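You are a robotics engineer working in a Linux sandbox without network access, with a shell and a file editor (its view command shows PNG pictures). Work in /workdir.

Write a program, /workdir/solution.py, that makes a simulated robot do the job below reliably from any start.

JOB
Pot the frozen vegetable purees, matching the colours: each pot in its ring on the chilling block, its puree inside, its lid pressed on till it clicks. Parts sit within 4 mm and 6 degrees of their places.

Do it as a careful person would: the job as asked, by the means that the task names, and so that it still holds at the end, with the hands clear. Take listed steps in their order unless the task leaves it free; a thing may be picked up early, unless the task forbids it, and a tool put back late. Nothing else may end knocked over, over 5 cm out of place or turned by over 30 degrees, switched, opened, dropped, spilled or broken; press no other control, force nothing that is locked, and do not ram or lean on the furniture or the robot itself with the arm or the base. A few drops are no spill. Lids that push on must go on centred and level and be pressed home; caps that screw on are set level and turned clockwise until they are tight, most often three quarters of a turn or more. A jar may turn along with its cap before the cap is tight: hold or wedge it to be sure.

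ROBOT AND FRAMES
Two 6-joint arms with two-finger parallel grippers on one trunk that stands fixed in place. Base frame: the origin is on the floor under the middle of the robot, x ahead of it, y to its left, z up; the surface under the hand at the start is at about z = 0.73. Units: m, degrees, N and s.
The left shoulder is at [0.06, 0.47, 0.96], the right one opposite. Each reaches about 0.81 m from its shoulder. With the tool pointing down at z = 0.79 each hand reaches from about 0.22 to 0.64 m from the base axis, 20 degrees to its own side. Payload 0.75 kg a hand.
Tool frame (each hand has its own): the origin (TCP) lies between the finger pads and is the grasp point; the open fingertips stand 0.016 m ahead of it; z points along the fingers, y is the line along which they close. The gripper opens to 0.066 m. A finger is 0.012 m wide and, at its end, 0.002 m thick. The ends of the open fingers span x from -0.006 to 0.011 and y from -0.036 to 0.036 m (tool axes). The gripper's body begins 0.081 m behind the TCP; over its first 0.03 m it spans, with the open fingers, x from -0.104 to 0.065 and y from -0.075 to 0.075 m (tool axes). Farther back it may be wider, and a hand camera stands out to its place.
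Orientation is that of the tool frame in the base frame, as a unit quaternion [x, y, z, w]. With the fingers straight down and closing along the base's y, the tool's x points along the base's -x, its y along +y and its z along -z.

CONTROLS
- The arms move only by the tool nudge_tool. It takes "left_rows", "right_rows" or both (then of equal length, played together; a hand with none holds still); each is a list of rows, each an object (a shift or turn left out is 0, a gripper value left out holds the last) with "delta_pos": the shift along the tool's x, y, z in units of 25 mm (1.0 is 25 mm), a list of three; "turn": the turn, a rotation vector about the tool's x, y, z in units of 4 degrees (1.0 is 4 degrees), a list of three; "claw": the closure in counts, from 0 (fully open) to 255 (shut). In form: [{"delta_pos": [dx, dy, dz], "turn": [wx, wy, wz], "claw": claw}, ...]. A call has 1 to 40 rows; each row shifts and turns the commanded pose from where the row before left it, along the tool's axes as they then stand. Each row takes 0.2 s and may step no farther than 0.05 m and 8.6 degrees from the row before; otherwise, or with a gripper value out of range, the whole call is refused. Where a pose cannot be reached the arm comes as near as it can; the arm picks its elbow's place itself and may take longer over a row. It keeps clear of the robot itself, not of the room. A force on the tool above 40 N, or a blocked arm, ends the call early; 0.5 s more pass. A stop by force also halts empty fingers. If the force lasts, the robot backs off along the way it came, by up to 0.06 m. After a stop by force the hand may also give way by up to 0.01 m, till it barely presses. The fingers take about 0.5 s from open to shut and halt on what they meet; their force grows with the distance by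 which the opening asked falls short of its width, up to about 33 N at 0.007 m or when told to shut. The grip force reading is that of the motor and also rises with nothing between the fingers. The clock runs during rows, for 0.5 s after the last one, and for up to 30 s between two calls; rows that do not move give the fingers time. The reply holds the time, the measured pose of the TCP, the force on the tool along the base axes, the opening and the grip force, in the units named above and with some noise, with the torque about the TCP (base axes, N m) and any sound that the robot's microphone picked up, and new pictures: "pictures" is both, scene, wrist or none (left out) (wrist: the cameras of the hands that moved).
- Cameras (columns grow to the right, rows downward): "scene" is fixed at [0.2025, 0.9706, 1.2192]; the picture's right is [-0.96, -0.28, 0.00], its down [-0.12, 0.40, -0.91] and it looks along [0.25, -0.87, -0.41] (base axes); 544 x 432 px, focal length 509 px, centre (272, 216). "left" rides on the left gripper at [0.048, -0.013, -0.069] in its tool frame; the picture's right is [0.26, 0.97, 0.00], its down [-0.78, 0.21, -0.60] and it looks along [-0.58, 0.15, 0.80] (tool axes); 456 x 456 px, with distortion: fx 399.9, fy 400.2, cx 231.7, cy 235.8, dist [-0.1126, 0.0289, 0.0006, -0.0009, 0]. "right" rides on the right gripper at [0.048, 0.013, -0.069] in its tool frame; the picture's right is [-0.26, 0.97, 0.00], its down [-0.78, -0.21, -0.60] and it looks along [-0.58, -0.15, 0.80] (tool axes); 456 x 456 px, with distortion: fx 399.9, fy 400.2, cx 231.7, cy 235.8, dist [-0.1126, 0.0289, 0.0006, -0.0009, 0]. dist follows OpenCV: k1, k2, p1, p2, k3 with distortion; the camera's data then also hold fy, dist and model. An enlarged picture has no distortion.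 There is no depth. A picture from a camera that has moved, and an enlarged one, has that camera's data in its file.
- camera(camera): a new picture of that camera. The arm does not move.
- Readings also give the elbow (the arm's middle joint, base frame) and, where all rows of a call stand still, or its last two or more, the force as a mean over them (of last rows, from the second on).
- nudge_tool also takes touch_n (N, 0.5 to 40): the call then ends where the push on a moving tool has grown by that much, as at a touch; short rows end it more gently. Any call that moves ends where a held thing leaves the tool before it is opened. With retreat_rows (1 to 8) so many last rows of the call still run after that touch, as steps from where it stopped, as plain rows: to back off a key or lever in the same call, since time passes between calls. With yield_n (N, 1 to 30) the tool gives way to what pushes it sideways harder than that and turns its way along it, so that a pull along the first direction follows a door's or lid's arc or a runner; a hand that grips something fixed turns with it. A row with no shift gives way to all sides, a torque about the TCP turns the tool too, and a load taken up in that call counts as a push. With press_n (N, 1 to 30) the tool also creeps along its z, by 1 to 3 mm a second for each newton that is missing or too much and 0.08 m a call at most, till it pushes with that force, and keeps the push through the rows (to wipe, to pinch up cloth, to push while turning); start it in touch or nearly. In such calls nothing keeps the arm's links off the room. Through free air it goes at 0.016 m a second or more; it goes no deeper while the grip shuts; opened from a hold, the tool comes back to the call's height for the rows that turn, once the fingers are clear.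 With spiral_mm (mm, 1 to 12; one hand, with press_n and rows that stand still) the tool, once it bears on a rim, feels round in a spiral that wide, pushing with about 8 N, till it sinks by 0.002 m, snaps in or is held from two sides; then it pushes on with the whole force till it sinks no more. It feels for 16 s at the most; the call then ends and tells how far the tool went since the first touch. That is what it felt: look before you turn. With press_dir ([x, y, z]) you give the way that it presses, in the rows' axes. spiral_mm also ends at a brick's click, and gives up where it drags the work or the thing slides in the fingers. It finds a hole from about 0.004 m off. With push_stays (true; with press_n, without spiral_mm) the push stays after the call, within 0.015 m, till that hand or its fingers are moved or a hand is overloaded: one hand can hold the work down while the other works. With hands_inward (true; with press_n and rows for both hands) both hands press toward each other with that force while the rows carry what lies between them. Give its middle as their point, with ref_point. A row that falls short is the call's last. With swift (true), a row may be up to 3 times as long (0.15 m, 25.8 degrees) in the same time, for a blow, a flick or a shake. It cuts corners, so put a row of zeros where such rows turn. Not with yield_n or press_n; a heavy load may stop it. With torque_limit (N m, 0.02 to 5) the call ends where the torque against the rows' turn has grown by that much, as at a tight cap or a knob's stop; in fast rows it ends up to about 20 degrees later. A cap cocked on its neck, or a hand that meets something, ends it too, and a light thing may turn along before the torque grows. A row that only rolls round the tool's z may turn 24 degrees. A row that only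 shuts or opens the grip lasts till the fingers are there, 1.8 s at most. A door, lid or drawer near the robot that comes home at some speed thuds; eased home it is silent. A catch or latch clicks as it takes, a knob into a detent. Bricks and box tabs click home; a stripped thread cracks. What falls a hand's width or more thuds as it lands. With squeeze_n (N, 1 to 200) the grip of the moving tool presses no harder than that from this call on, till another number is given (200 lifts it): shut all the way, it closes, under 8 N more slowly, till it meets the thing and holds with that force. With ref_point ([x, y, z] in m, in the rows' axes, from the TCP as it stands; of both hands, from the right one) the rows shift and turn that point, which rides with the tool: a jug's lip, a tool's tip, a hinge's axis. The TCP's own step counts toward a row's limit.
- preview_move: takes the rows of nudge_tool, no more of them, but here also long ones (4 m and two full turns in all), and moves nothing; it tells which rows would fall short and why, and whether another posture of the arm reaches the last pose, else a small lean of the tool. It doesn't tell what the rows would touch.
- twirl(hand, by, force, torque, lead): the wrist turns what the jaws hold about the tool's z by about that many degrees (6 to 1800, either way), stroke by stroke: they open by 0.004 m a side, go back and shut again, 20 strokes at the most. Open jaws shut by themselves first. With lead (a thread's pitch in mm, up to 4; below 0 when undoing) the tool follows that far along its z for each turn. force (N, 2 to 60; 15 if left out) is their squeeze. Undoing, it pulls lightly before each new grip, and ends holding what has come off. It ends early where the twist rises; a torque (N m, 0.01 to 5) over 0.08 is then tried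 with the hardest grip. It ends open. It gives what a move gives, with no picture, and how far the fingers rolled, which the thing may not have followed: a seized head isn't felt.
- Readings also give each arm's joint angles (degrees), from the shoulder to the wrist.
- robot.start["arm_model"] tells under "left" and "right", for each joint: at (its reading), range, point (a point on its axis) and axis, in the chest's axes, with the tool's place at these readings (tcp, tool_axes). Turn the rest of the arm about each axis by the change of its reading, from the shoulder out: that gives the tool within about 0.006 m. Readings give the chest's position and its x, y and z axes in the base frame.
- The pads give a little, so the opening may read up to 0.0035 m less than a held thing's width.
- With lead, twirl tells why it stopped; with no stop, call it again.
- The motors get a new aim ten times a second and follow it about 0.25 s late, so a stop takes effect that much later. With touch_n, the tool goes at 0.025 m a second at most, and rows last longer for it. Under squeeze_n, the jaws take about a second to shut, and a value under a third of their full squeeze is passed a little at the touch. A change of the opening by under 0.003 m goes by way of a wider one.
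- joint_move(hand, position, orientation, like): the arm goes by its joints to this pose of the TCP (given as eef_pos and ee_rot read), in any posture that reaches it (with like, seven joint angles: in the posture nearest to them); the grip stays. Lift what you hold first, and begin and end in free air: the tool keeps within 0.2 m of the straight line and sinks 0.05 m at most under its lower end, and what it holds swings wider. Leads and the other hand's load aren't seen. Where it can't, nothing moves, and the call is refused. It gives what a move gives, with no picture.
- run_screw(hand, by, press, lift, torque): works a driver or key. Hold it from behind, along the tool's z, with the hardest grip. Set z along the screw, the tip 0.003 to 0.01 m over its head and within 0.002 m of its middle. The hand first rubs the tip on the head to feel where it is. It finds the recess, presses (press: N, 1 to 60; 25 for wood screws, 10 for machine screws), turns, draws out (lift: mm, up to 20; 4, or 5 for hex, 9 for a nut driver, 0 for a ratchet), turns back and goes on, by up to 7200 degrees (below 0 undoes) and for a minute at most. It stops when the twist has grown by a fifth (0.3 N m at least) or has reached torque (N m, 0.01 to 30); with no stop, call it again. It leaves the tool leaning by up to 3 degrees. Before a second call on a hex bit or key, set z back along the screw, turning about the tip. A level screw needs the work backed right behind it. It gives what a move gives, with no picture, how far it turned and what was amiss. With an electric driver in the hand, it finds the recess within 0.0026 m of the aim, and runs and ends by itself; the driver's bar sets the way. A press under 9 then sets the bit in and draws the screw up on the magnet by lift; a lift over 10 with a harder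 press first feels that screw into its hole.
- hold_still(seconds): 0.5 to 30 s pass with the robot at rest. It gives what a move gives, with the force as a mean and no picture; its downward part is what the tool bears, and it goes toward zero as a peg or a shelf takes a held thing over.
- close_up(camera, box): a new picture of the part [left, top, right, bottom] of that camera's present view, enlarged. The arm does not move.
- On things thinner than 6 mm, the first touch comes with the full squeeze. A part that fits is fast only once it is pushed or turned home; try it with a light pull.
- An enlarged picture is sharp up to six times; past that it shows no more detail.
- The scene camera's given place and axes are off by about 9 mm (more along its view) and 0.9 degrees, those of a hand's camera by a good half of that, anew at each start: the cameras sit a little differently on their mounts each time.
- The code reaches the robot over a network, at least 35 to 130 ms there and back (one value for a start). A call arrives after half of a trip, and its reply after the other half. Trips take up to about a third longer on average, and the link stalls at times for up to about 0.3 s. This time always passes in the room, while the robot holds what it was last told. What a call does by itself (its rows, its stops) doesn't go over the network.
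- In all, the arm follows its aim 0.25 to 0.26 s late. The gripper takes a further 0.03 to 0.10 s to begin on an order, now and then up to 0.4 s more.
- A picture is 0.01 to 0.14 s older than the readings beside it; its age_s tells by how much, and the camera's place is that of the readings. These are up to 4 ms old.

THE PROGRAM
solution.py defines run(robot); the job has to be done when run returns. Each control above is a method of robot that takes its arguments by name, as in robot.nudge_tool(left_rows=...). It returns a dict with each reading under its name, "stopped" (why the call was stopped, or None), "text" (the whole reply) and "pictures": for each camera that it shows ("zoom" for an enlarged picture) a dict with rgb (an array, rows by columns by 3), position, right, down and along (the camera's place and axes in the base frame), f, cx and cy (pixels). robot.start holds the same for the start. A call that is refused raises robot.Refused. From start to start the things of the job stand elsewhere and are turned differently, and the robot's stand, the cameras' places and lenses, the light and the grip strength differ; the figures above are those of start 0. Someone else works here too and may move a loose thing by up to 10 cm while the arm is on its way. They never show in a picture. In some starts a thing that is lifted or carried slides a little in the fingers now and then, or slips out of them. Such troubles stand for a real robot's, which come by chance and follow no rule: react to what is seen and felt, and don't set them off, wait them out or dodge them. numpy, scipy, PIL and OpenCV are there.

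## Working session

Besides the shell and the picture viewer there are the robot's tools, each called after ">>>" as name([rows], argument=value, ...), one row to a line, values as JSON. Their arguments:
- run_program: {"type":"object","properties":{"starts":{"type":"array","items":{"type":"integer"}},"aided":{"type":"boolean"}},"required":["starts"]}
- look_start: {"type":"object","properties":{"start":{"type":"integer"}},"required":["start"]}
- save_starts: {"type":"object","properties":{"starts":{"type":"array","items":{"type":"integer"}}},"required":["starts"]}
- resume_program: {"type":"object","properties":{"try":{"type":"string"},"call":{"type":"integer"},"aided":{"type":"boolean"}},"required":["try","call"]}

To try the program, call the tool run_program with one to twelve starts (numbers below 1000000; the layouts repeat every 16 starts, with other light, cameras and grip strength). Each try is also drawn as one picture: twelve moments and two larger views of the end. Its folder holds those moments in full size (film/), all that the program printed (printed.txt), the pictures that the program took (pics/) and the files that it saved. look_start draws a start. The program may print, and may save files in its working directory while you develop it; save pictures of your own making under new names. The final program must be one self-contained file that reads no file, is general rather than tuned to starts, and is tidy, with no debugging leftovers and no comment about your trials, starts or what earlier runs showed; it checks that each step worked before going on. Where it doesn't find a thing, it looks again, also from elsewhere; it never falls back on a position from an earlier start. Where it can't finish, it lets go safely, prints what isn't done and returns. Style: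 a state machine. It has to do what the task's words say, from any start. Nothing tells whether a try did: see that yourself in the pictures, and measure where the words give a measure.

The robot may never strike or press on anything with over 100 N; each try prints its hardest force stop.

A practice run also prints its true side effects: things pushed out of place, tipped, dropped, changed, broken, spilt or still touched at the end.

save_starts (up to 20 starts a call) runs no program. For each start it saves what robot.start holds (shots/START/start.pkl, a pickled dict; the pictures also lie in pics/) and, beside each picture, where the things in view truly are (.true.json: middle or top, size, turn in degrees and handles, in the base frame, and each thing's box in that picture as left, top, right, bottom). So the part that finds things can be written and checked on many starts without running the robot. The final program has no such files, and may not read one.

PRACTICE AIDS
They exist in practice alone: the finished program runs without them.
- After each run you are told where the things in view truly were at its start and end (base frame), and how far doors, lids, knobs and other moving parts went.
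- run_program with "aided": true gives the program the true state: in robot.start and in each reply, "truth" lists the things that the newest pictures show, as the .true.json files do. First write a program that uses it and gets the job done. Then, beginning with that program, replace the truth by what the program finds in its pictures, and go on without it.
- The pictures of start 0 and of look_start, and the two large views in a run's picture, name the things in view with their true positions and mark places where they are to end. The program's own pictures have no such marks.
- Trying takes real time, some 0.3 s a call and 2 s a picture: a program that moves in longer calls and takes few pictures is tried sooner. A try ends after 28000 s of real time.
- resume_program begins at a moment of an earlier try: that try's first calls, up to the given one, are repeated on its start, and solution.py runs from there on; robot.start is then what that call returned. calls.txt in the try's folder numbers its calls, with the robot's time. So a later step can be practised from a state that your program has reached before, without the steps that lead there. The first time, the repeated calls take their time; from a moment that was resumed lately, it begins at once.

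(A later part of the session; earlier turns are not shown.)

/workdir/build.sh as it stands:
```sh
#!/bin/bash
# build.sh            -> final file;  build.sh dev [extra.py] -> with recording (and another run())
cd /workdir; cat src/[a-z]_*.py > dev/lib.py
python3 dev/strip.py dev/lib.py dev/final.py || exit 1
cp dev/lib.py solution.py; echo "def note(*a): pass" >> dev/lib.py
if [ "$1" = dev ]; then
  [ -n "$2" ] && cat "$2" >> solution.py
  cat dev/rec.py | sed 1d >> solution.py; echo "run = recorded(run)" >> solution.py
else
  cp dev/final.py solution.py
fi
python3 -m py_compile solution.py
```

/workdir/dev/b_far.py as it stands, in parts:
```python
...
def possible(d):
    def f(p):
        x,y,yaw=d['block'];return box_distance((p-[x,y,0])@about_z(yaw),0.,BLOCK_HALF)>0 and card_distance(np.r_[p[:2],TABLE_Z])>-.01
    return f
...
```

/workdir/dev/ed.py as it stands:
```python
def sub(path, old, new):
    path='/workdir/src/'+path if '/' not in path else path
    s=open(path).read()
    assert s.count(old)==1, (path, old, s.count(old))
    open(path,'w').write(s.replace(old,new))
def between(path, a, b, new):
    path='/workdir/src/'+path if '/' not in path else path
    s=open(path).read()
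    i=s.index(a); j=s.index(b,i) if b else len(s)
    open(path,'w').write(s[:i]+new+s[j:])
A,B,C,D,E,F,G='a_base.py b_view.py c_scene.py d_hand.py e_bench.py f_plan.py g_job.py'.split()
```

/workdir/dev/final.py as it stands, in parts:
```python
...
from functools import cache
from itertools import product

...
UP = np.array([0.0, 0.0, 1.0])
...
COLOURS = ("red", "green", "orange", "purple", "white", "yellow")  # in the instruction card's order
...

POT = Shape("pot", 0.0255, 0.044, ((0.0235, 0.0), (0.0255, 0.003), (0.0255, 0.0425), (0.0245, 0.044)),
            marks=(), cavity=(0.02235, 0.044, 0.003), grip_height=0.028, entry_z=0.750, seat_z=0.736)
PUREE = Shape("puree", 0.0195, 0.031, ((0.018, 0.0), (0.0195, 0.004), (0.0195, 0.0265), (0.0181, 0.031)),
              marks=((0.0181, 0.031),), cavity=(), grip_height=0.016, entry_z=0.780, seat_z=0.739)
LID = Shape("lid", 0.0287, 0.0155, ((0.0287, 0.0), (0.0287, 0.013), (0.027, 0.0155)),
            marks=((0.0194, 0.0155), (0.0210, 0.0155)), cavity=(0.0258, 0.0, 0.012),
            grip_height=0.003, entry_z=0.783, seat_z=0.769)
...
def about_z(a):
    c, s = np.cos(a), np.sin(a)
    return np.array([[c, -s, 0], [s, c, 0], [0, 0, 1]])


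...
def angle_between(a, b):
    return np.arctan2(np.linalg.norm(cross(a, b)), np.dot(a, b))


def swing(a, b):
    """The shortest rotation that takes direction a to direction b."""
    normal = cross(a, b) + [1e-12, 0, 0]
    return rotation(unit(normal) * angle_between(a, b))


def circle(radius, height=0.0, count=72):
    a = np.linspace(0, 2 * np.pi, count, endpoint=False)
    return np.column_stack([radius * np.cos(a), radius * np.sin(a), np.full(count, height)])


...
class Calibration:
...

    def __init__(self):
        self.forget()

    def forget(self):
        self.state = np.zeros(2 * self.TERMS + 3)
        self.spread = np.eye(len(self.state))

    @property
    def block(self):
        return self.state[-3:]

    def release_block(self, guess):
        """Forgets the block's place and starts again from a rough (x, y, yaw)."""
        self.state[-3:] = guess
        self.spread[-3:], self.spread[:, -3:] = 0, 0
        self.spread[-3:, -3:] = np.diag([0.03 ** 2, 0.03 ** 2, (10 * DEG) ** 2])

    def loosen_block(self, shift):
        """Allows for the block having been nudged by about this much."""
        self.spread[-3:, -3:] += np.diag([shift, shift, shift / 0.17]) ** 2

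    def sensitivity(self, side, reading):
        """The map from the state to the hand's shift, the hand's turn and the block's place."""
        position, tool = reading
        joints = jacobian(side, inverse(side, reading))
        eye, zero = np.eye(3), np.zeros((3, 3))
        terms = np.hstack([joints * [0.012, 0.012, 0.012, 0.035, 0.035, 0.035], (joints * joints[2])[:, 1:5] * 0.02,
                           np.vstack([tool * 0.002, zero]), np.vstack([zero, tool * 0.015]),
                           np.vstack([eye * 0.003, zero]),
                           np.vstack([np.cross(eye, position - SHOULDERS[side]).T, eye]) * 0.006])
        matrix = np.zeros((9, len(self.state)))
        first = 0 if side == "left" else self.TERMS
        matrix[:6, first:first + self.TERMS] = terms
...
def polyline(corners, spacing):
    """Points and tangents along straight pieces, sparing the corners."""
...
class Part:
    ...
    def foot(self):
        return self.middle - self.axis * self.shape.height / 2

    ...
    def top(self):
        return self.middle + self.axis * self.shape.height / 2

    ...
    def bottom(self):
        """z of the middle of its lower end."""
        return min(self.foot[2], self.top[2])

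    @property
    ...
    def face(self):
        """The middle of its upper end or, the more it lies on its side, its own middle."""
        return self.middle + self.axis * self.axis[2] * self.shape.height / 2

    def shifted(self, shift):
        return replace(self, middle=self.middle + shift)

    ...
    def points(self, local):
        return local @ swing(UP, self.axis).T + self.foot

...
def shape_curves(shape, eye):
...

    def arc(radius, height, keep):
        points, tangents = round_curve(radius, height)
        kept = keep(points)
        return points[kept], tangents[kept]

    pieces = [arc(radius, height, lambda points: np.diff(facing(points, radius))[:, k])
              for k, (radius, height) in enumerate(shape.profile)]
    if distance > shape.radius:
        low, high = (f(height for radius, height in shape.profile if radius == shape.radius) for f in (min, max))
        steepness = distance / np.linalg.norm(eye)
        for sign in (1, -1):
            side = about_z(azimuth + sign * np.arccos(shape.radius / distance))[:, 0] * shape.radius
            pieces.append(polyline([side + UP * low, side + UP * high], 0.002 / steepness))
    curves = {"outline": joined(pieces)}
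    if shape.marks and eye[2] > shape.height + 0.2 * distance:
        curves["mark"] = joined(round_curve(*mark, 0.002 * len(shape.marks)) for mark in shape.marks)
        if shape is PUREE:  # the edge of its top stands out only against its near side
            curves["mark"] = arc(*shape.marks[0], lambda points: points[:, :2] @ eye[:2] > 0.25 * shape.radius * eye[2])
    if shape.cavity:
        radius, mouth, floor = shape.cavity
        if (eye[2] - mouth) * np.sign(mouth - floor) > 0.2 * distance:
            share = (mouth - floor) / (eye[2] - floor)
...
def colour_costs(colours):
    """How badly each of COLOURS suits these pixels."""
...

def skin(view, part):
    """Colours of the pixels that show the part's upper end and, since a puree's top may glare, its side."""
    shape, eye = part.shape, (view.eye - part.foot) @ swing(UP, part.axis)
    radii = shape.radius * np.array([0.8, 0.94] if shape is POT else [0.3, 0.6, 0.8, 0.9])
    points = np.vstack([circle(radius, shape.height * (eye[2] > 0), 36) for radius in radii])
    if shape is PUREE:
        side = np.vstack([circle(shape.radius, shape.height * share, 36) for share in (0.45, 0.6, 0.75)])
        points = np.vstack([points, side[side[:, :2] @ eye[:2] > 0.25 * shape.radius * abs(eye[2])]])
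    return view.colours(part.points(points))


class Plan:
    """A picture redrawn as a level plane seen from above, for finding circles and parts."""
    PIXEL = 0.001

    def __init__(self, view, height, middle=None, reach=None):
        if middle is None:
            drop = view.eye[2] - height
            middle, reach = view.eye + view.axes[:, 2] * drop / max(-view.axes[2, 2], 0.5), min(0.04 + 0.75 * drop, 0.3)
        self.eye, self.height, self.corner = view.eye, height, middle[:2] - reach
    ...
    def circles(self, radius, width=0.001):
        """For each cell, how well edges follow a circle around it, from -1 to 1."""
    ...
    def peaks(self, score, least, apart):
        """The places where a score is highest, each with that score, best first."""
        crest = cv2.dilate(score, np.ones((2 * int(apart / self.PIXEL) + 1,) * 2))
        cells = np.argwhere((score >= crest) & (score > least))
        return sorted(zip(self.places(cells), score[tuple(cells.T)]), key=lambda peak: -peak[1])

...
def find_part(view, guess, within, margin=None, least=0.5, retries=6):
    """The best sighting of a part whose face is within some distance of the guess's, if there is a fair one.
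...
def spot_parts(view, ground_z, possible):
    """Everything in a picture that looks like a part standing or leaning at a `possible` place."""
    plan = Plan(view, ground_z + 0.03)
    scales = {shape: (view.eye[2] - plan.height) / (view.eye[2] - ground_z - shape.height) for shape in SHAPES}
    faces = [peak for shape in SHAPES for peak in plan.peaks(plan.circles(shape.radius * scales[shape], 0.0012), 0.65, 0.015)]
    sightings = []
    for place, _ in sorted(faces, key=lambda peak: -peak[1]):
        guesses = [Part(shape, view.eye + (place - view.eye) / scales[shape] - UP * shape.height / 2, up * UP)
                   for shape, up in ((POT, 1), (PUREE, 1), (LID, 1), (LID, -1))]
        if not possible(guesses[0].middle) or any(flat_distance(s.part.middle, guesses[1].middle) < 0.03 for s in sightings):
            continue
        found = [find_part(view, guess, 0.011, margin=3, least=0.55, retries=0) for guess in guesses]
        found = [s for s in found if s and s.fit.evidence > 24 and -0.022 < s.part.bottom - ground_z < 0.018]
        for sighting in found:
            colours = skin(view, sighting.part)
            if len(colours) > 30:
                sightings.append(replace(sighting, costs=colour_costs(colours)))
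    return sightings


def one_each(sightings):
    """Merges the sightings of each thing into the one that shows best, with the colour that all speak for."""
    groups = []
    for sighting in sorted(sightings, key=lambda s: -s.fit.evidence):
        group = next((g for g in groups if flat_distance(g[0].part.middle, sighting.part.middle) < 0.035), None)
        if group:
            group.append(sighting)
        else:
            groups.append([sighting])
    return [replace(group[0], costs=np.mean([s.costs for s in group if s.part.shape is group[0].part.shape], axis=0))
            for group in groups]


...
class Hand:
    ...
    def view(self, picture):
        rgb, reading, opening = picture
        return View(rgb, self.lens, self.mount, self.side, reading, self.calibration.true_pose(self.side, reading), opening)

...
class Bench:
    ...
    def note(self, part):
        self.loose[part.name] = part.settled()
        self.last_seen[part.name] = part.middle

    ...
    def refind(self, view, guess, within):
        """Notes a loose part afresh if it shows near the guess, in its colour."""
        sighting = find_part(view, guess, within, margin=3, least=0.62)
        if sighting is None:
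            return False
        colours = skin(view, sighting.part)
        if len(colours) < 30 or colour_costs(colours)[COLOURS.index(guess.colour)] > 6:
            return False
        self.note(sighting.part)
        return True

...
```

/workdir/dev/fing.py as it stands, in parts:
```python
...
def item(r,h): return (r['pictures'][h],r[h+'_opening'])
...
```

View /workdir/v/a.png

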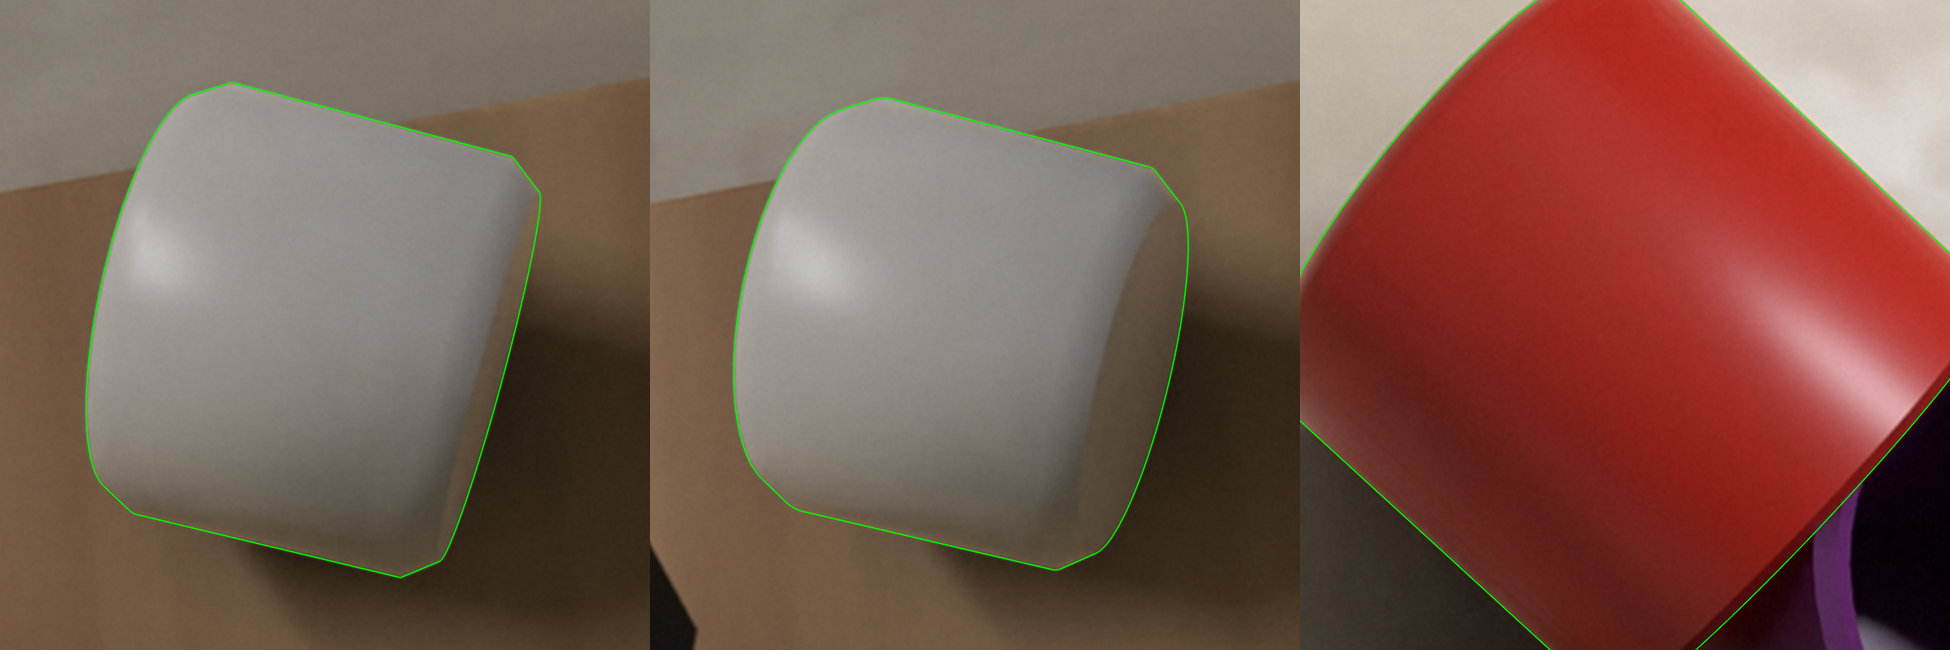

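```bash
cd /workdir && cp -r src src025 && cd dev && python3 - <<'EOF'
from ed import *
sub(A,"((0.0235, 0.0), (0.0255, 0.003), (0.0255, 0.0425), (0.0245, 0.044))","((0.0229, 0.0), (0.0255, 0.0027), (0.0255, 0.0428), (0.0245, 0.044))")
sub(A,"((0.018, 0.0), (0.0195, 0.004), (0.0195, 0.0265), (0.0181, 0.031))","((0.0164, 0.0), (0.0187, 0.003), (0.0195, 0.028), (0.0181, 0.031))")
sub(C,'''    @property
    def tilt(self):
        return angle_between(self.axis, UP)
''','''    @property
    def tilt(self):
        return angle_between(self.axis, UP)

    @property
    def fallen(self):
        """Whether it is on its side or upside down."""
        return self.axis[2] < 0.7

    @property
    def lies(self):
        return abs(self.axis[2]) < 0.7

    @property
    def upward(self):
        """The way from which a hand comes to it."""
        return UP if self.lies else self.axis * np.sign(self.axis[2])
''')
sub(C,'''        """z of the middle of its lower end."""
        return min(self.foot[2], self.top[2])
''','''        """z of the middle of its lower end, or of the side that it lies on."""
        return self.middle[2] - self.shape.radius if self.lies else min(self.foot[2], self.top[2])
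''')
between(C,"    if distance > shape.radius:\n","    curves = {\"outline\"",'''    (low_radius, low), (high_radius, high) = max(pairwise(shape.profile), key=lambda ends: ends[1][1] - ends[0][1])
    flared = low_radius + (high_radius - low_radius) * (eye[2] - low) / (high - low)  # its side, drawn out to the eye's height
    if distance > flared:
        steepness = distance / np.linalg.norm(eye)
        for sign in (1, -1):
            out = about_z(azimuth + sign * np.arccos(flared / distance))[:, 0]
            pieces.append(polyline([out * low_radius + UP * low, out * high_radius + UP * high], 0.002 / steepness))
''')
sub(A,"from itertools import product","from itertools import pairwise, product")
between(C,"def skin(view, part):","class Plan:",'''def skin(view, part):
    """Colours of the pixels that show the part's upper end and, if it lies or is a puree, whose top may glare, its side."""
    shape, eye = part.shape, (view.eye - part.foot) @ swing(UP, part.axis)
    radii = shape.radius * np.array([0.8, 0.94] if shape is POT else [0.3, 0.6, 0.8, 0.9])
    end = np.vstack([circle(radius, shape.height * (eye[2] > 0), 36) for radius in radii])
    side = np.vstack([circle(shape.radius, shape.height * share, 36) for share in (0.45, 0.6, 0.75)])
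    side = side[side[:, :2] @ eye[:2] > 0.25 * shape.radius * np.linalg.norm(eye)]
    return view.colours(part.points(side if part.lies else np.vstack([end, side]) if shape is PUREE else end))


def has_colour(view, part):
    colours = skin(view, part)
    return len(colours) > 30 and colour_costs(colours)[COLOURS.index(part.colour)] < 6


''')
sub(C,"for shape, up in ((POT, 1), (PUREE, 1), (LID, 1), (LID, -1))]","for shape, up in ((POT, 1), (POT, -1), (PUREE, 1), (LID, 1), (LID, -1))]")
sub(C,'''def one_each(sightings):''','''def spot_fallen(view, shape, colour, ground_z, possible):
    """Sightings of a part of this shape and colour, in any attitude, on ground of about this height."""
    plan = Plan(view, ground_z + 0.025)
    sightings = []
    for place, _ in plan.peaks(plan.circles(1.1 * shape.radius, 0.004), 0.06, 0.012):
        colours = view.colours(place + circle(0.008))
        if not possible(place) or len(colours) < 30 or colour_costs(colours)[COLOURS.index(colour)] > 8:
            continue
        guesses = []
        for axis in np.vstack([UP, -UP, circle(1.0, count=36)[:18]]):
            part = Part(shape, place, axis, colour)
            part = part.shifted(UP * (ground_z - part.bottom))
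            slide = (part.face[2] - view.eye[2]) / (place[2] - view.eye[2])
            guesses.append(part.shifted(view.eye + (place - view.eye) * slide - part.face))
        ranked = sorted((plan.slide(guess, 0.012) for guess in guesses[2:]), key=lambda item: -item[0])
        found = [find_part(view, guess, 0.012, margin=0, least=0.7, retries=0) for guess in (*guesses[:2], ranked[0][1], ranked[1][1])]
        sightings += [s for s in found if s and s.fit.evidence > 24 and abs(s.part.bottom - ground_z) < 0.02 and has_colour(view, s.part)]
    return sightings


def one_each(sightings):''')
between(E,"        if sighting is None:\n            return False\n        colours = skin","        self.note(sighting.part)\n        return True","""        if sighting is None or not has_colour(view, sighting.part):
            return False
""")
EOF
cd .. && ./build.sh dev && python3 dev/check.py dev/final.py; python3 --version; cat dev/b_surv.py; cat dev/surv_dump.py | head -30; ls /tmp/*.pkl views/*.txt 2>/dev/null | head
```

```text
undefined set()
unused ['spot_fallen', 'fallen', 'upward', 'survey', 'choose', 'search', 'approach', 'grasp', 'carry', 'aim', 'insert', 'hook', 'press', 'set_aside', 'verify', 'recover', 'inspect']
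unknown attrs {'Refused', 'nudge_tool', 'camera', 'joint_move'}
Python 3.13.15
"""b_surv.py variant.py tag step : survey benchmark with a patched lib"""
import sys,importlib.util
spec=importlib.util.spec_from_file_location('lib',sys.argv[1]);lib=importlib.util.module_from_spec(spec);sys.modules['lib']=lib;spec.loader.exec_module(lib)
from bench import *
import glob,time
from collections import Counter
from b_far import possible
step=int(sys.argv[3]);t0=time.time();SH={s.name:s for s in SHAPES}
tot=Counter();hit=Counter();wrong=[];miss=[];tilt=[];per=Counter()
for f in sorted(glob.glob('/workdir/views/surv_*.pkl'))[int(sys.argv[4]) if sys.argv[4:] else 0::step]:
    R=pickle.load(open(f,'rb'));ok=possible(R);T={NAME[nm]:t for nm,t in R['T'].items() if nm in NAME};ALL=[]
    for j,d in enumerate(R['views']):
        v=mk(d);S=spot_parts(v,.7345,ok);things=one_each(S);ALL+=S
        for nm,t in T.items():
            sh=SH[nm.split()[1]];c=np.array(t['centre']);vis=v.shows(v.pixels(Part(sh,c).body())).mean()
            s=[s for s in things if flat_distance(s.part.middle,c)<.025]
            good=bool(s) and s[0].part.shape is sh and s[0].part.axis[2]>0
            if s and not good: wrong.append((R['run'],j,nm,round(float(vis),2),s[0].part.shape.name,round(s[0].quality,2)))
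            if vis>.97:
                tot[sh.name]+=1;hit[sh.name]+=good
                if good: tilt.append((abs(s[0].part.settled().tilt/DEG-t['tilt'])>6,s[0].quality))
                else: miss.append((R['run'],j,nm))
    things=one_each(ALL)
    for nm,t in T.items():
        s=[s for s in things if flat_distance(s.part.middle,t['centre'])<.025]
        per['ok' if s and s[0].part.shape.name==nm.split()[1] and s[0].part.axis[2]>0 else 'bad']+=1
    per['extra']+=len(things)-18
print(sys.argv[2],{k:'%d/%d'%(tot[k]-hit[k],tot[k]) for k in tot},'wrong',len(wrong),'tiltbad/q',np.mean(tilt,0).round(3).tolist(),dict(per),'%.0f s'%(time.time()-t0))
pickle.dump(miss,open(f'/tmp/miss_{sys.argv[2]}.pkl','wb'));pickle.dump(wrong,open(f'/tmp/wrong_{sys.argv[2]}.pkl','wb'))
"""surv_dump.py RUN.. -> views/surv_RUN.pkl : the survey's views with their final poses"""
from replay import *
import json,glob
for run in sys.argv[1:]:
    log=load_log(f'/workdir/runs/{run}/log.pkl');m=load(f'/workdir/runs/{run}/solution.py');m.note=lambda *a:None;m.print=lambda *a:None
    r=Replay(log);job=m.Job(r);V=m.View.__init__
    def init(s,rgb,*a,**k): V(s,rgb,*a,**k);s.raw=rgb
    m.View.__init__=init
    def upd(self,views):
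        T={}
        for n,k,x in log[:r.i]:
            for t in x.get('truth',[]): T.setdefault(t['name'],t)
        out=dict(run=run,block=self.calibration.block.copy(),T=T,views=[dict(pic=dict(log[0][2]['pictures'][v.side],rgb=v.raw),mount=v.mount,side=v.side,reading=v.reading,pose=v.pose,opening=v.opening) for v in views])
        pickle.dump(out,open(f'/workdir/views/surv_{run}.pkl','wb'));print(run,len(views),len(T),flush=True);raise End()
    m.Bench.update=upd
    try: job.run()
    except End: pass
/tmp/aim_016_start0.pkl
/tmp/aim_016_start10.pkl
/tmp/aim_016_start11.pkl
/tmp/aim_016_start13.pkl
/tmp/aim_016_start14.pkl
/tmp/aim_016_start5.pkl
/tmp/aim_016_start6.pkl
/tmp/aim_016_start9.pkl
/tmp/col0.pkl
/tmp/col1.pkl
```

```bash
cd /workdir; wc -l src/*; cat src/a_base.py src/b_view.py
```

```text
  287 src/a_base.py
  215 src/b_view.py
  383 src/c_scene.py
  257 src/d_hand.py
  150 src/e_bench.py
  181 src/f_plan.py
  475 src/g_job.py
 1948 total
"""Pots six frozen purees: each pot in its ring, its puree inside, its lid pressed on.

The hands work leaning outward with their cameras on top, so that each camera looks down between
its fingers. Every part is found and measured as a solid of revolution fitted to picture edges.
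A part that no single arm can both fetch and deliver is set down between the arms and taken anew.
Units are metres and radians; poses are (position, rotation matrix) pairs in the base frame.
"""
from collections import Counter, defaultdict
from contextlib import suppress
from copy import copy
from dataclasses import dataclass, field, replace
from enum import Enum, auto
from functools import cache
from itertools import pairwise, product

import cv2
import numpy as np
from scipy.optimize import linear_sum_assignment
from scipy.spatial.transform import Rotation

DEG = np.pi / 180
UP = np.array([0.0, 0.0, 1.0])

# ---------------------------------------------------------------- the work

TABLE_Z = 0.730
BOARD_Z = 0.739
BOARDS = [(np.array([0.533, y]), np.array([0.142, 0.140])) for y in (0.305, -0.305)]  # middle and half size
WALL_Y = -0.632
CARD_FOOT_X, CARD_HALF_WIDTH, CARD_LEAN = 0.683, 0.215, 27 * DEG
BLOCK_Z = 0.750
BLOCK_HALF = np.array([0.125, 0.085])
RING_CENTRES = np.array([[x, y, 0.0] for y in (0.0421, -0.0421) for x in (0.0823, 0.0, -0.0823)])
RING_OUTER, RING_INNER = 0.0345, 0.0276
COLOURS = ("red", "green", "orange", "purple", "white", "yellow")  # in the instruction card's order
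HUES = {"red": 0.0, "orange": 23.0, "yellow": 47.0, "green": 100.0, "purple": 288.0}


@dataclass(frozen=True)
class Shape:
    """A solid of revolution; heights on it count from its underside."""
    name: str
    radius: float
    height: float
    profile: tuple      # (radius, height) of the circles whose hull it is, from the bottom up
    marks: tuple        # (radius, height) of the circles that show on its top
    cavity: tuple       # its radius and the heights of its mouth and its floor, if there is one
    grip_height: float  # where the lowest corner of the fingertips goes
    entry_z: float      # z of its underside where it enters its seat,
    seat_z: float       # and where it then rests


POT = Shape("pot", 0.0255, 0.044, ((0.0229, 0.0), (0.0255, 0.0027), (0.0255, 0.0428), (0.0245, 0.044)),
            marks=(), cavity=(0.02235, 0.044, 0.003), grip_height=0.028, entry_z=0.750, seat_z=0.736)
PUREE = Shape("puree", 0.0195, 0.031, ((0.0164, 0.0), (0.0187, 0.003), (0.0195, 0.028), (0.0181, 0.031)),
              marks=((0.0181, 0.031),), cavity=(), grip_height=0.016, entry_z=0.780, seat_z=0.739)
LID = Shape("lid", 0.0287, 0.0155, ((0.0287, 0.0), (0.0287, 0.013), (0.027, 0.0155)),
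            marks=((0.0194, 0.0155), (0.0210, 0.0155)), cavity=(0.0258, 0.0, 0.012),
            grip_height=0.003, entry_z=0.783, seat_z=0.769)
SHAPES = (POT, PUREE, LID)
FILLED_POT = replace(POT, marks=((0.02235, 0.044),), cavity=())
RIM_Z = POT.seat_z + POT.height
CLOSED_Z = 0.7835  # of the top of a lid that has clicked
LID_DIP, LID_SHORT = 8 * DEG, 0.004  # a lid comes down with its near edge low and short of the pot, to hook it on

# ---------------------------------------------------------------- the robot

SHOULDERS = {"left": np.array([0.06, 0.47, 0.96]), "right": np.array([0.06, -0.47, 0.96])}
UPPER_ARM, FOREARM, HAND_LENGTH, ELBOW_BEND = 0.3059, 0.300, 0.1998, 11.31 * DEG
FULL_OPENING = 0.066
# The edge of one finger as its camera sees it, in tool axes, with y counted from the pad.
FINGER_EDGE = np.array([[0.0144, 0.0171, -0.0189], [0.0075, 0.0016, 0.016], [0.0075, 0.0, 0.016],
                        [-0.0025, 0.0, 0.016], [-0.0185, 0.0044, -0.0289]])
FINGER_ROOT = np.array([[x, y, -0.050] for x in (0.028, -0.027) for y in (0.007, 0.028)])
FINGER_CORNER = np.array([-0.0025, 0.0, 0.016])
# Points on the open hand, in tool axes, each with the room it needs around it.
HAND_HULL = np.array([[x, side * y, z, room] for side in (1, -1) for xs, ys, z, room in (
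    ((-0.005, 0.008), (0.035,), 0.016, 0.001),              # fingertips
    ((-0.012, 0.012), (0.036, 0.044), -0.006, 0.003),       # fingers
    ((-0.019, 0.015), (0.038, 0.051), -0.028, 0.003),
    ((-0.028, 0.028), (0.040, 0.061), -0.050, 0.005),
    ((-0.024, 0.033), (0.015, 0.045, 0.076), -0.075, 0.008),  # rail
    ((-0.104, -0.08, -0.055), (0.007, 0.022), -0.097, 0.010),  # housing
    ((-0.114,), (0.007, 0.022), -0.122, 0.010),
    ((0.066,), (0.022,), -0.075, 0.010),                    # camera
    ((-0.045, 0.045), (0.035,), -0.200, 0.010),             # wrist
) for x in xs for y in ys])
ELBOW_ROOM = 0.092
PLATFORM_X, PLATFORM_Z = 0.19, 0.85


# ---------------------------------------------------------------- geometry

def unit(v):
    return v / np.linalg.norm(v, axis=-1, keepdims=True)


def rotation(vector):
    return cv2.Rodrigues(np.array(vector, float))[0]


def rotation_vector(matrix):
    return Rotation.from_matrix(matrix).as_rotvec()


def about_y(a):
    c, s = np.cos(a), np.sin(a)
    return np.array([[c, 0, s], [0, 1, 0], [-s, 0, c]])


def about_z(a):
    c, s = np.cos(a), np.sin(a)
    return np.array([[c, -s, 0], [s, c, 0], [0, 0, 1]])


def cross(a, b):
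    return np.array([a[1] * b[2] - a[2] * b[1], a[2] * b[0] - a[0] * b[2], a[0] * b[1] - a[1] * b[0]])


def angle_between(a, b):
    return np.arctan2(np.linalg.norm(cross(a, b)), np.dot(a, b))


def swing(a, b):
    """The shortest rotation that takes direction a to direction b."""
    normal = cross(a, b) + [1e-12, 0, 0]
    return rotation(unit(normal) * angle_between(a, b))


def circle(radius, height=0.0, count=72):
    a = np.linspace(0, 2 * np.pi, count, endpoint=False)
    return np.column_stack([radius * np.cos(a), radius * np.sin(a), np.full(count, height)])


def flat_distance(a, b):
    return float(np.hypot(a[0] - b[0], a[1] - b[1]))


def raised(pose, rise, direction=UP):
    return pose[0] + rise * direction, pose[1]


def leaning(heading, lean):
    """Tool axes for fingers that point down and, by `lean`, toward `heading`, with the camera on top."""
    return about_z(heading) @ about_y(-lean) @ np.diag([1.0, -1.0, -1.0])


def box_distance(points, middle, half):
    """How far points lie outside a level rectangle; below zero inside it."""
    beyond = np.abs(points[..., :2] - middle) - half
    return np.linalg.norm(np.maximum(beyond, 0), axis=-1) + np.minimum(beyond.max(axis=-1), 0)


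def ground_under(place):
    return BOARD_Z if min(box_distance(place, *board) for board in BOARDS) < 0 else TABLE_Z


def card_distance(points):
    """How far points lie in front of the instruction card, or beside it."""
    ahead = CARD_FOOT_X + (points[..., 2] - TABLE_Z) * np.tan(CARD_LEAN) - points[..., 0]
    return np.maximum(ahead * np.cos(CARD_LEAN), np.abs(points[..., 1]) - CARD_HALF_WIDTH)


def wall_distance(points):
    return points[..., 1] - WALL_Y


def hull_at(pose):
    return HAND_HULL[:, :3] @ pose[1].T + pose[0]


# ---------------------------------------------------------------- kinematics

def bearing(side, point):
    offset = point - SHOULDERS[side]
    return np.arctan2(offset[1], offset[0])


def elbow_at(side, q):
    out = np.sin(q[1] + ELBOW_BEND)
    return SHOULDERS[side] + UPPER_ARM * np.array([out * np.cos(q[0]), out * np.sin(q[0]), np.cos(q[1] + ELBOW_BEND)])


def chain(side, q):
    """The six joint axes, a point on each, and the tool's pose, at joint angles q."""
    waist = about_z(q[0])
    shoulder, elbow = SHOULDERS[side], elbow_at(side, q)
    forearm = waist @ about_y(q[1] + q[2])
    wrist = elbow + forearm[:, 2] * FOREARM
    rolled = forearm @ about_z(q[3])
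    tool = rolled @ about_y(q[4]) @ about_z(q[5])
    axes = np.array([UP, waist[:, 1], waist[:, 1], forearm[:, 2], rolled[:, 1], tool[:, 2]])
    return axes, np.array([shoulder, shoulder, elbow, wrist, wrist, wrist]), (wrist + HAND_LENGTH * tool[:, 2], tool)


def forward(side, q):
    return chain(side, q)[2]


def jacobian(side, q):
    axes, points, (tcp, _) = chain(side, q)
    return np.vstack([np.cross(axes, tcp - points).T, axes.T])


def arm_angles(out, up):
    """Shoulder and elbow angles that put the wrist so far out from and above the shoulder."""
    bend = np.arccos(np.clip((out ** 2 + up ** 2 - UPPER_ARM ** 2 - FOREARM ** 2) / (2 * UPPER_ARM * FOREARM), -1, 1))
    rise = np.arctan2(out, up) - np.arctan2(FOREARM * np.sin(bend), UPPER_ARM + FOREARM * np.cos(bend))
    return rise - ELBOW_BEND, bend + ELBOW_BEND


def inverse(side, pose):
    """Joint angles for a pose; beyond reach, the arm is stretched toward it."""
    position, tool = pose
    wrist = position - HAND_LENGTH * tool[:, 2] - SHOULDERS[side]
    waist = np.arctan2(wrist[1], wrist[0])
    shoulder, elbow = arm_angles(np.hypot(wrist[0], wrist[1]), wrist[2])
    m = (about_z(waist) @ about_y(shoulder + elbow)).T @ tool
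    return np.array([waist, shoulder, elbow, np.arctan2(m[1, 2], m[0, 2]),
                     np.arccos(np.clip(m[2, 2], -1, 1)), np.arctan2(m[2, 1], -m[2, 0])])


class Calibration:
    """Running estimate of where the block stands and of how both arms' readings differ from the truth.

    Each arm's error is linear in joint offsets, joint sag, and offsets of its hand and its base.
    """
    TERMS = 22
    UNMODELLED = np.diag(np.r_[[0.0004] * 3, [0.15 * DEG] * 3, [1e-6] * 3] ** 2)

    def __init__(self):
        self.forget()

    def forget(self):
        self.state = np.zeros(2 * self.TERMS + 3)
        self.spread = np.eye(len(self.state))

    @property
    def block(self):
        return self.state[-3:]

    def release_block(self, guess):
        """Forgets the block's place and starts again from a rough (x, y, yaw)."""
        self.state[-3:] = guess
        self.spread[-3:], self.spread[:, -3:] = 0, 0
        self.spread[-3:, -3:] = np.diag([0.03 ** 2, 0.03 ** 2, (10 * DEG) ** 2])

    def loosen_block(self, shift):
        """Allows for the block having been nudged by about this much."""
        self.spread[-3:, -3:] += np.diag([shift, shift, shift / 0.17]) ** 2

    def sensitivity(self, side, reading):
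        """The map from the state to the hand's shift, the hand's turn and the block's place."""
        position, tool = reading
        joints = jacobian(side, inverse(side, reading))
        eye, zero = np.eye(3), np.zeros((3, 3))
        terms = np.hstack([joints * [0.012, 0.012, 0.012, 0.035, 0.035, 0.035], (joints * joints[2])[:, 1:5] * 0.02,
                           np.vstack([tool * 0.002, zero]), np.vstack([zero, tool * 0.015]),
                           np.vstack([eye * 0.003, zero]),
                           np.vstack([np.cross(eye, position - SHOULDERS[side]).T, eye]) * 0.006])
        matrix = np.zeros((9, len(self.state)))
        first = 0 if side == "left" else self.TERMS
        matrix[:6, first:first + self.TERMS] = terms
        matrix[6:, -3:] = eye
        return matrix

    def expect(self, side, reading):
        matrix = self.sensitivity(side, reading)
        return matrix @ self.state, matrix @ self.spread @ matrix.T + self.UNMODELLED

    def absorb(self, side, reading, fitted, fitted_spread):
        """Takes in a picture's fit that began from `expect`."""
        expected, spread = self.expect(side, reading)
        gain = np.linalg.solve(spread, self.sensitivity(side, reading) @ self.spread).T
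        self.state = self.state + gain @ (fitted - expected)
        self.spread = self.spread - gain @ (spread - fitted_spread) @ gain.T

    def true_pose(self, side, reading):
        error = self.sensitivity(side, reading) @ self.state
        return reading[0] + error[:3], rotation(error[3:6]) @ reading[1]

    def reading_for(self, side, pose, rounds=3):
        reading = pose
        for _ in range(rounds):
            error = self.sensitivity(side, reading) @ self.state
            reading = pose[0] - error[:3], rotation(-error[3:6]) @ pose[1]
        return reading


# ---------------------------------------------------------------- pictures

class Lens:
    """Turns one camera's pictures into pinhole pictures."""
    MARGIN = 20

    def __init__(self, picture):
        height, width = picture["rgb"].shape[:2]
        given = np.array([[picture["f"], 0, picture["cx"]], [0, picture.get("fy", picture["f"]), picture["cy"]], [0, 0, 1]])
        self.matrix = given + [[0, 0, self.MARGIN], [0, 0, self.MARGIN], [0, 0, 0]]
        size = (width + 2 * self.MARGIN, height + 2 * self.MARGIN)
        distortion = np.array(picture.get("dist", np.zeros(5)), float)
        self.maps = cv2.initUndistortRectifyMap(given, distortion, None, self.matrix, size, cv2.CV_32FC1)
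        u, v = self.maps
        self.valid = ((u > 2) & (u < width - 3) & (v > 2) & (v < height - 3)).astype(np.uint8)

    def straighten(self, rgb):
        return cv2.remap(np.asarray(rgb, np.float32), *self.maps, cv2.INTER_LINEAR, borderMode=cv2.BORDER_REPLICATE)

    def pixels(self, points):
        """Pixels of points given in camera axes."""
        depth = np.maximum(points[..., 2:], 0.002)
        return points[..., :2] / depth * np.diag(self.matrix)[:2] + self.matrix[:2, 2]


def sample(image, pixels, interpolation=cv2.INTER_LINEAR):
    grid = np.asarray(pixels, np.float32)
    if grid.ndim == 2:
        return sample(image, grid[:, None], interpolation)[:, 0]
    return cv2.remap(image, grid, None, interpolation, borderMode=cv2.BORDER_CONSTANT)


def opponent(rgb):
    """Brightness and two colour differences, the latter stressed since shadows hardly change them."""
    return cv2.transform(rgb, np.array([[0.33, 0.34, 0.33], [1.0, -1.0, 0.0], [0.5, 0.5, -1.0]], np.float32))


def finger_points(points, opening):
    """Points of one finger, for both fingers."""
    shifted = points + [0, opening / 2, 0]
    return shifted, shifted * [1, -1, 1]


class View:
    """A hand camera's picture, where it was taken from, and which of its pixels nothing hides."""

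    def __init__(self, rgb, lens, mount, side, reading, pose, opening):
        self.lens, self.mount, self.side, self.reading, self.opening = lens, mount, side, reading, opening
        self.rgb = cv2.GaussianBlur(lens.straighten(rgb), (0, 0), 0.7)
        self.channels = opponent(self.rgb)
        self.set_pose(pose)
        self.clear = lens.valid.copy()
        for finger in finger_points(np.vstack([FINGER_EDGE, FINGER_ROOT]), opening):
            self.hide(finger @ pose[1].T + pose[0])
        steps = np.linalg.norm(self.channels[::3, 1:] - self.channels[::3, :-1], axis=2)
        self.grain = max(float(np.median(steps[self.clear[::3, 1:] > 0])), 0.5)

    def set_pose(self, pose):
        self.pose = pose
        self.eye, self.axes = pose[0] + pose[1] @ self.mount[0], pose[1] @ self.mount[1]

    def pixels(self, points):
        return self.lens.pixels((points - self.eye) @ self.axes)

    def hide(self, points, margin=3):
        """Marks the convex body with these corners as being in the way."""
        ahead = points[(points - self.eye) @ self.axes[:, 2] > 0.002]
        if len(ahead) >= 3:
            hull = cv2.convexHull(np.clip(self.pixels(ahead), -2e4, 2e4).round().astype(np.int32))
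            cv2.fillConvexPoly(self.clear, hull, 0)
            cv2.polylines(self.clear, [hull], True, 0, 2 * margin)

    def without(self, bodies):
        """A copy in which these convex bodies are hidden as well."""
        other = copy(self)
        other.clear = self.clear.copy()
        for points in bodies:
            other.hide(points)
        return other

    def shows(self, pixels):
        return sample(self.clear, pixels, cv2.INTER_NEAREST) > 0

    def colours(self, points):
        pixels = self.pixels(points)
        return sample(self.rgb, pixels)[self.shows(pixels)]

    def edges(self, pixels, normals, reach):
        """Offset along each normal of the clearest edge within `reach` pixels, and its strength in grains."""
        offsets = np.arange(-reach - 1.0, reach + 1.01, 0.5)
        along = normals[:, ::-1] * [1, -1]
        line = pixels[:, None] + offsets[None, :, None] * normals[:, None]
        profile = sum(sample(self.channels, line + shift * along[:, None]) for shift in (-1.5, 0, 1.5)) / 3
        slope = np.linalg.norm(profile[:, 2:] - profile[:, :-2], axis=2)
        inner = slope[:, 1:-1]
        peaks = (inner >= slope[:, :-2]) & (inner > slope[:, 2:]) & self.shows(line[:, 2:-2])
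        best = np.argmax(peaks * inner / (1 + (offsets[2:-2] / reach) ** 2), axis=1)
        rows = np.arange(len(best))
        before, top, after = slope[rows, best], slope[rows, best + 1], slope[rows, best + 2]
        found = offsets[best + 2] + 0.25 * (before - after) / np.minimum(before - 2 * top + after, -1e-6)
        return np.clip(found, -reach, reach), peaks[rows, best] * top / self.grain


CHANCE = 0.35  # how much an arbitrary point seems to lie on an edge


@dataclass
class Fit:
    values: np.ndarray
    spread: np.ndarray
    support: dict   # per curve: the share of its visible points that lie on an edge
    seen: dict      # per curve: the share of its points that are visible
    evidence: float  # how many more points lie on clear edges than chance would have it


def fit_edges(views, curves, placement, prior, spread, reaches, start=None):
    """Adjusts parameters until a body's curves lie on picture edges.

    `placement(view, values)` gives the body's (rotation, shift) into camera axes, and
    `curves(view, rotation, shift)` its visible curves by name, each as (points, tangents) in body axes.
    """
    values = np.array(prior if start is None else start, float)
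    stiffness = np.linalg.inv(spread)
    steps = np.eye(len(values)) * 1e-5
    information, support, seen, evidence = stiffness, {}, {}, 0.0

    def pixels_at(view, trial, points):
        turn, shift = placement(view, trial)
        return view.lens.pixels(points @ turn.T + shift)

    for reach in reaches:
        rows, gaps, weights, tally = [], [], [], {}
        for view in views:
            named = curves(view, *placement(view, values))
            names = np.concatenate([[name] * len(points) for name, (points, _) in named.items()])
            points, tangents = (np.vstack(part) for part in zip(*named.values()))
            pixels = pixels_at(view, values, points)
            visible = view.shows(pixels)
            on_edge = np.zeros(len(points), bool)
            if visible.any():
                points, tangents, pixels = points[visible], tangents[visible], pixels[visible]
                normals = unit(pixels_at(view, values, points + 1e-5 * tangents) - pixels + 1e-12)[:, ::-1] * [1, -1]
                gap, strength = view.edges(pixels, normals, reach)
                rows.append(np.column_stack([((pixels_at(view, values + step, points) - pixels) * normals).sum(1) / 1e-5
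                                             for step in steps]))
                gaps.append(gap)
                weights.append(strength ** 2 / (strength ** 2 + 4.0))
                on_edge[visible] = (strength > 1.5) & (np.abs(gap) < reach / 2)
            for name in named:
                mine = names == name
                tally[name] = tally.get(name, 0) + np.array([mine.sum(), visible[mine].sum(), on_edge[mine].sum()])
        support = {name: hits / max(shown, 1) for name, (_, shown, hits) in tally.items()}
        seen = {name: shown / max(total, 1) for name, (total, shown, _) in tally.items()}
        if not rows:
            break
        slope, gap, weight = np.vstack(rows), np.concatenate(gaps), np.concatenate(weights)
        evidence = float(np.sum(weight / (1 + (2 * gap / reach) ** 4) - CHANCE))
        change = np.zeros(len(values))
        for width in (0.5, 0.3, 0.2):
            trust = weight / (1 + ((gap - slope @ change) / max(width * reach, 0.5)) ** 2)
            information = stiffness + slope.T @ (slope * trust[:, None])
            change = np.linalg.solve(information, slope.T @ (trust * gap) + stiffness @ (prior - values))
        values = values + change
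    return Fit(values, np.linalg.inv(information), support, seen, evidence)


def polyline(corners, spacing):
    """Points and tangents along straight pieces, sparing the corners."""
    points, tangents = [], []
    for a, b in zip(corners[:-1], corners[1:]):
        count = int(np.linalg.norm(b - a) / spacing)
        points.append(a + np.outer((np.arange(count) + 0.5) / max(count, 1), b - a))
        tangents.append(np.tile(unit(b - a), (count, 1)))
    return np.vstack(points), np.vstack(tangents)


@cache
def round_curve(radius, height, spacing=0.002):
    points = circle(radius, height, round(2 * np.pi * radius / spacing))
    return points, np.cross(UP, points) / radius


def locate_camera(views, given):
    """The camera's true mount, from the outline of the fingers in pictures taken at one opening."""
    fingers = [polyline(edge, 0.0012) for edge in finger_points(FINGER_EDGE, views[0].opening)]
    points, tangents = (np.vstack(part) for part in zip(*fingers))
    lens = views[0].lens
    bare = [copy(view) for view in views]
    for view in bare:
        view.clear = lens.valid
    pixels = lens.pixels((points - given[0]) @ given[1])
    outward = unit(lens.pixels((points + 1e-5 * tangents - given[0]) @ given[1]) - pixels)[:, ::-1] * [1, -1]
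    outward[len(points) // 2:] *= -1
    outward *= -np.sign(outward[len(points) // 2 - 1, 0])
    light = cv2.GaussianBlur(np.log(np.mean([view.rgb.max(2) for view in views], axis=0) + 15), (0, 0), 2)
    across, deep = np.arange(-0.016, 0.0161, 0.001), np.arange(-0.030, 0.0301, 0.002)
    best = (-np.inf, None)
    for depth in deep:
        shifts = np.array(list(product(across, across, [depth])))
        trial = lens.pixels(((points - given[0]) @ given[1])[None] - shifts[:, None])
        outside, inside = trial + 4 * outward, trial - 4 * outward
        shown = sample(lens.valid, outside, cv2.INTER_NEAREST) * sample(lens.valid, inside, cv2.INTER_NEAREST)
        score = (np.clip(sample(light, outside) - sample(light, inside), -0.6, 0.6) * shown).sum(1)
        if score.max() > best[0]:
            best = score.max(), given[1] @ shifts[score.argmax()]

    def placement(_, values):
        axes = rotation(values[3:]) @ given[1]
        return axes.T, -axes.T @ (given[0] + values[:3])

    fit = fit_edges(bare, lambda *_: {"fingers": (points, tangents)}, placement, np.zeros(6),
                    np.diag([0.01 ** 2] * 3 + [(0.3 * DEG) ** 2] * 3), (8, 5, 3, 2, 2), np.r_[best[1], 0, 0, 0])
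    return (given[0] + fit.values[:3], rotation(fit.values[3:]) @ given[1]), fit.support["fingers"]
```

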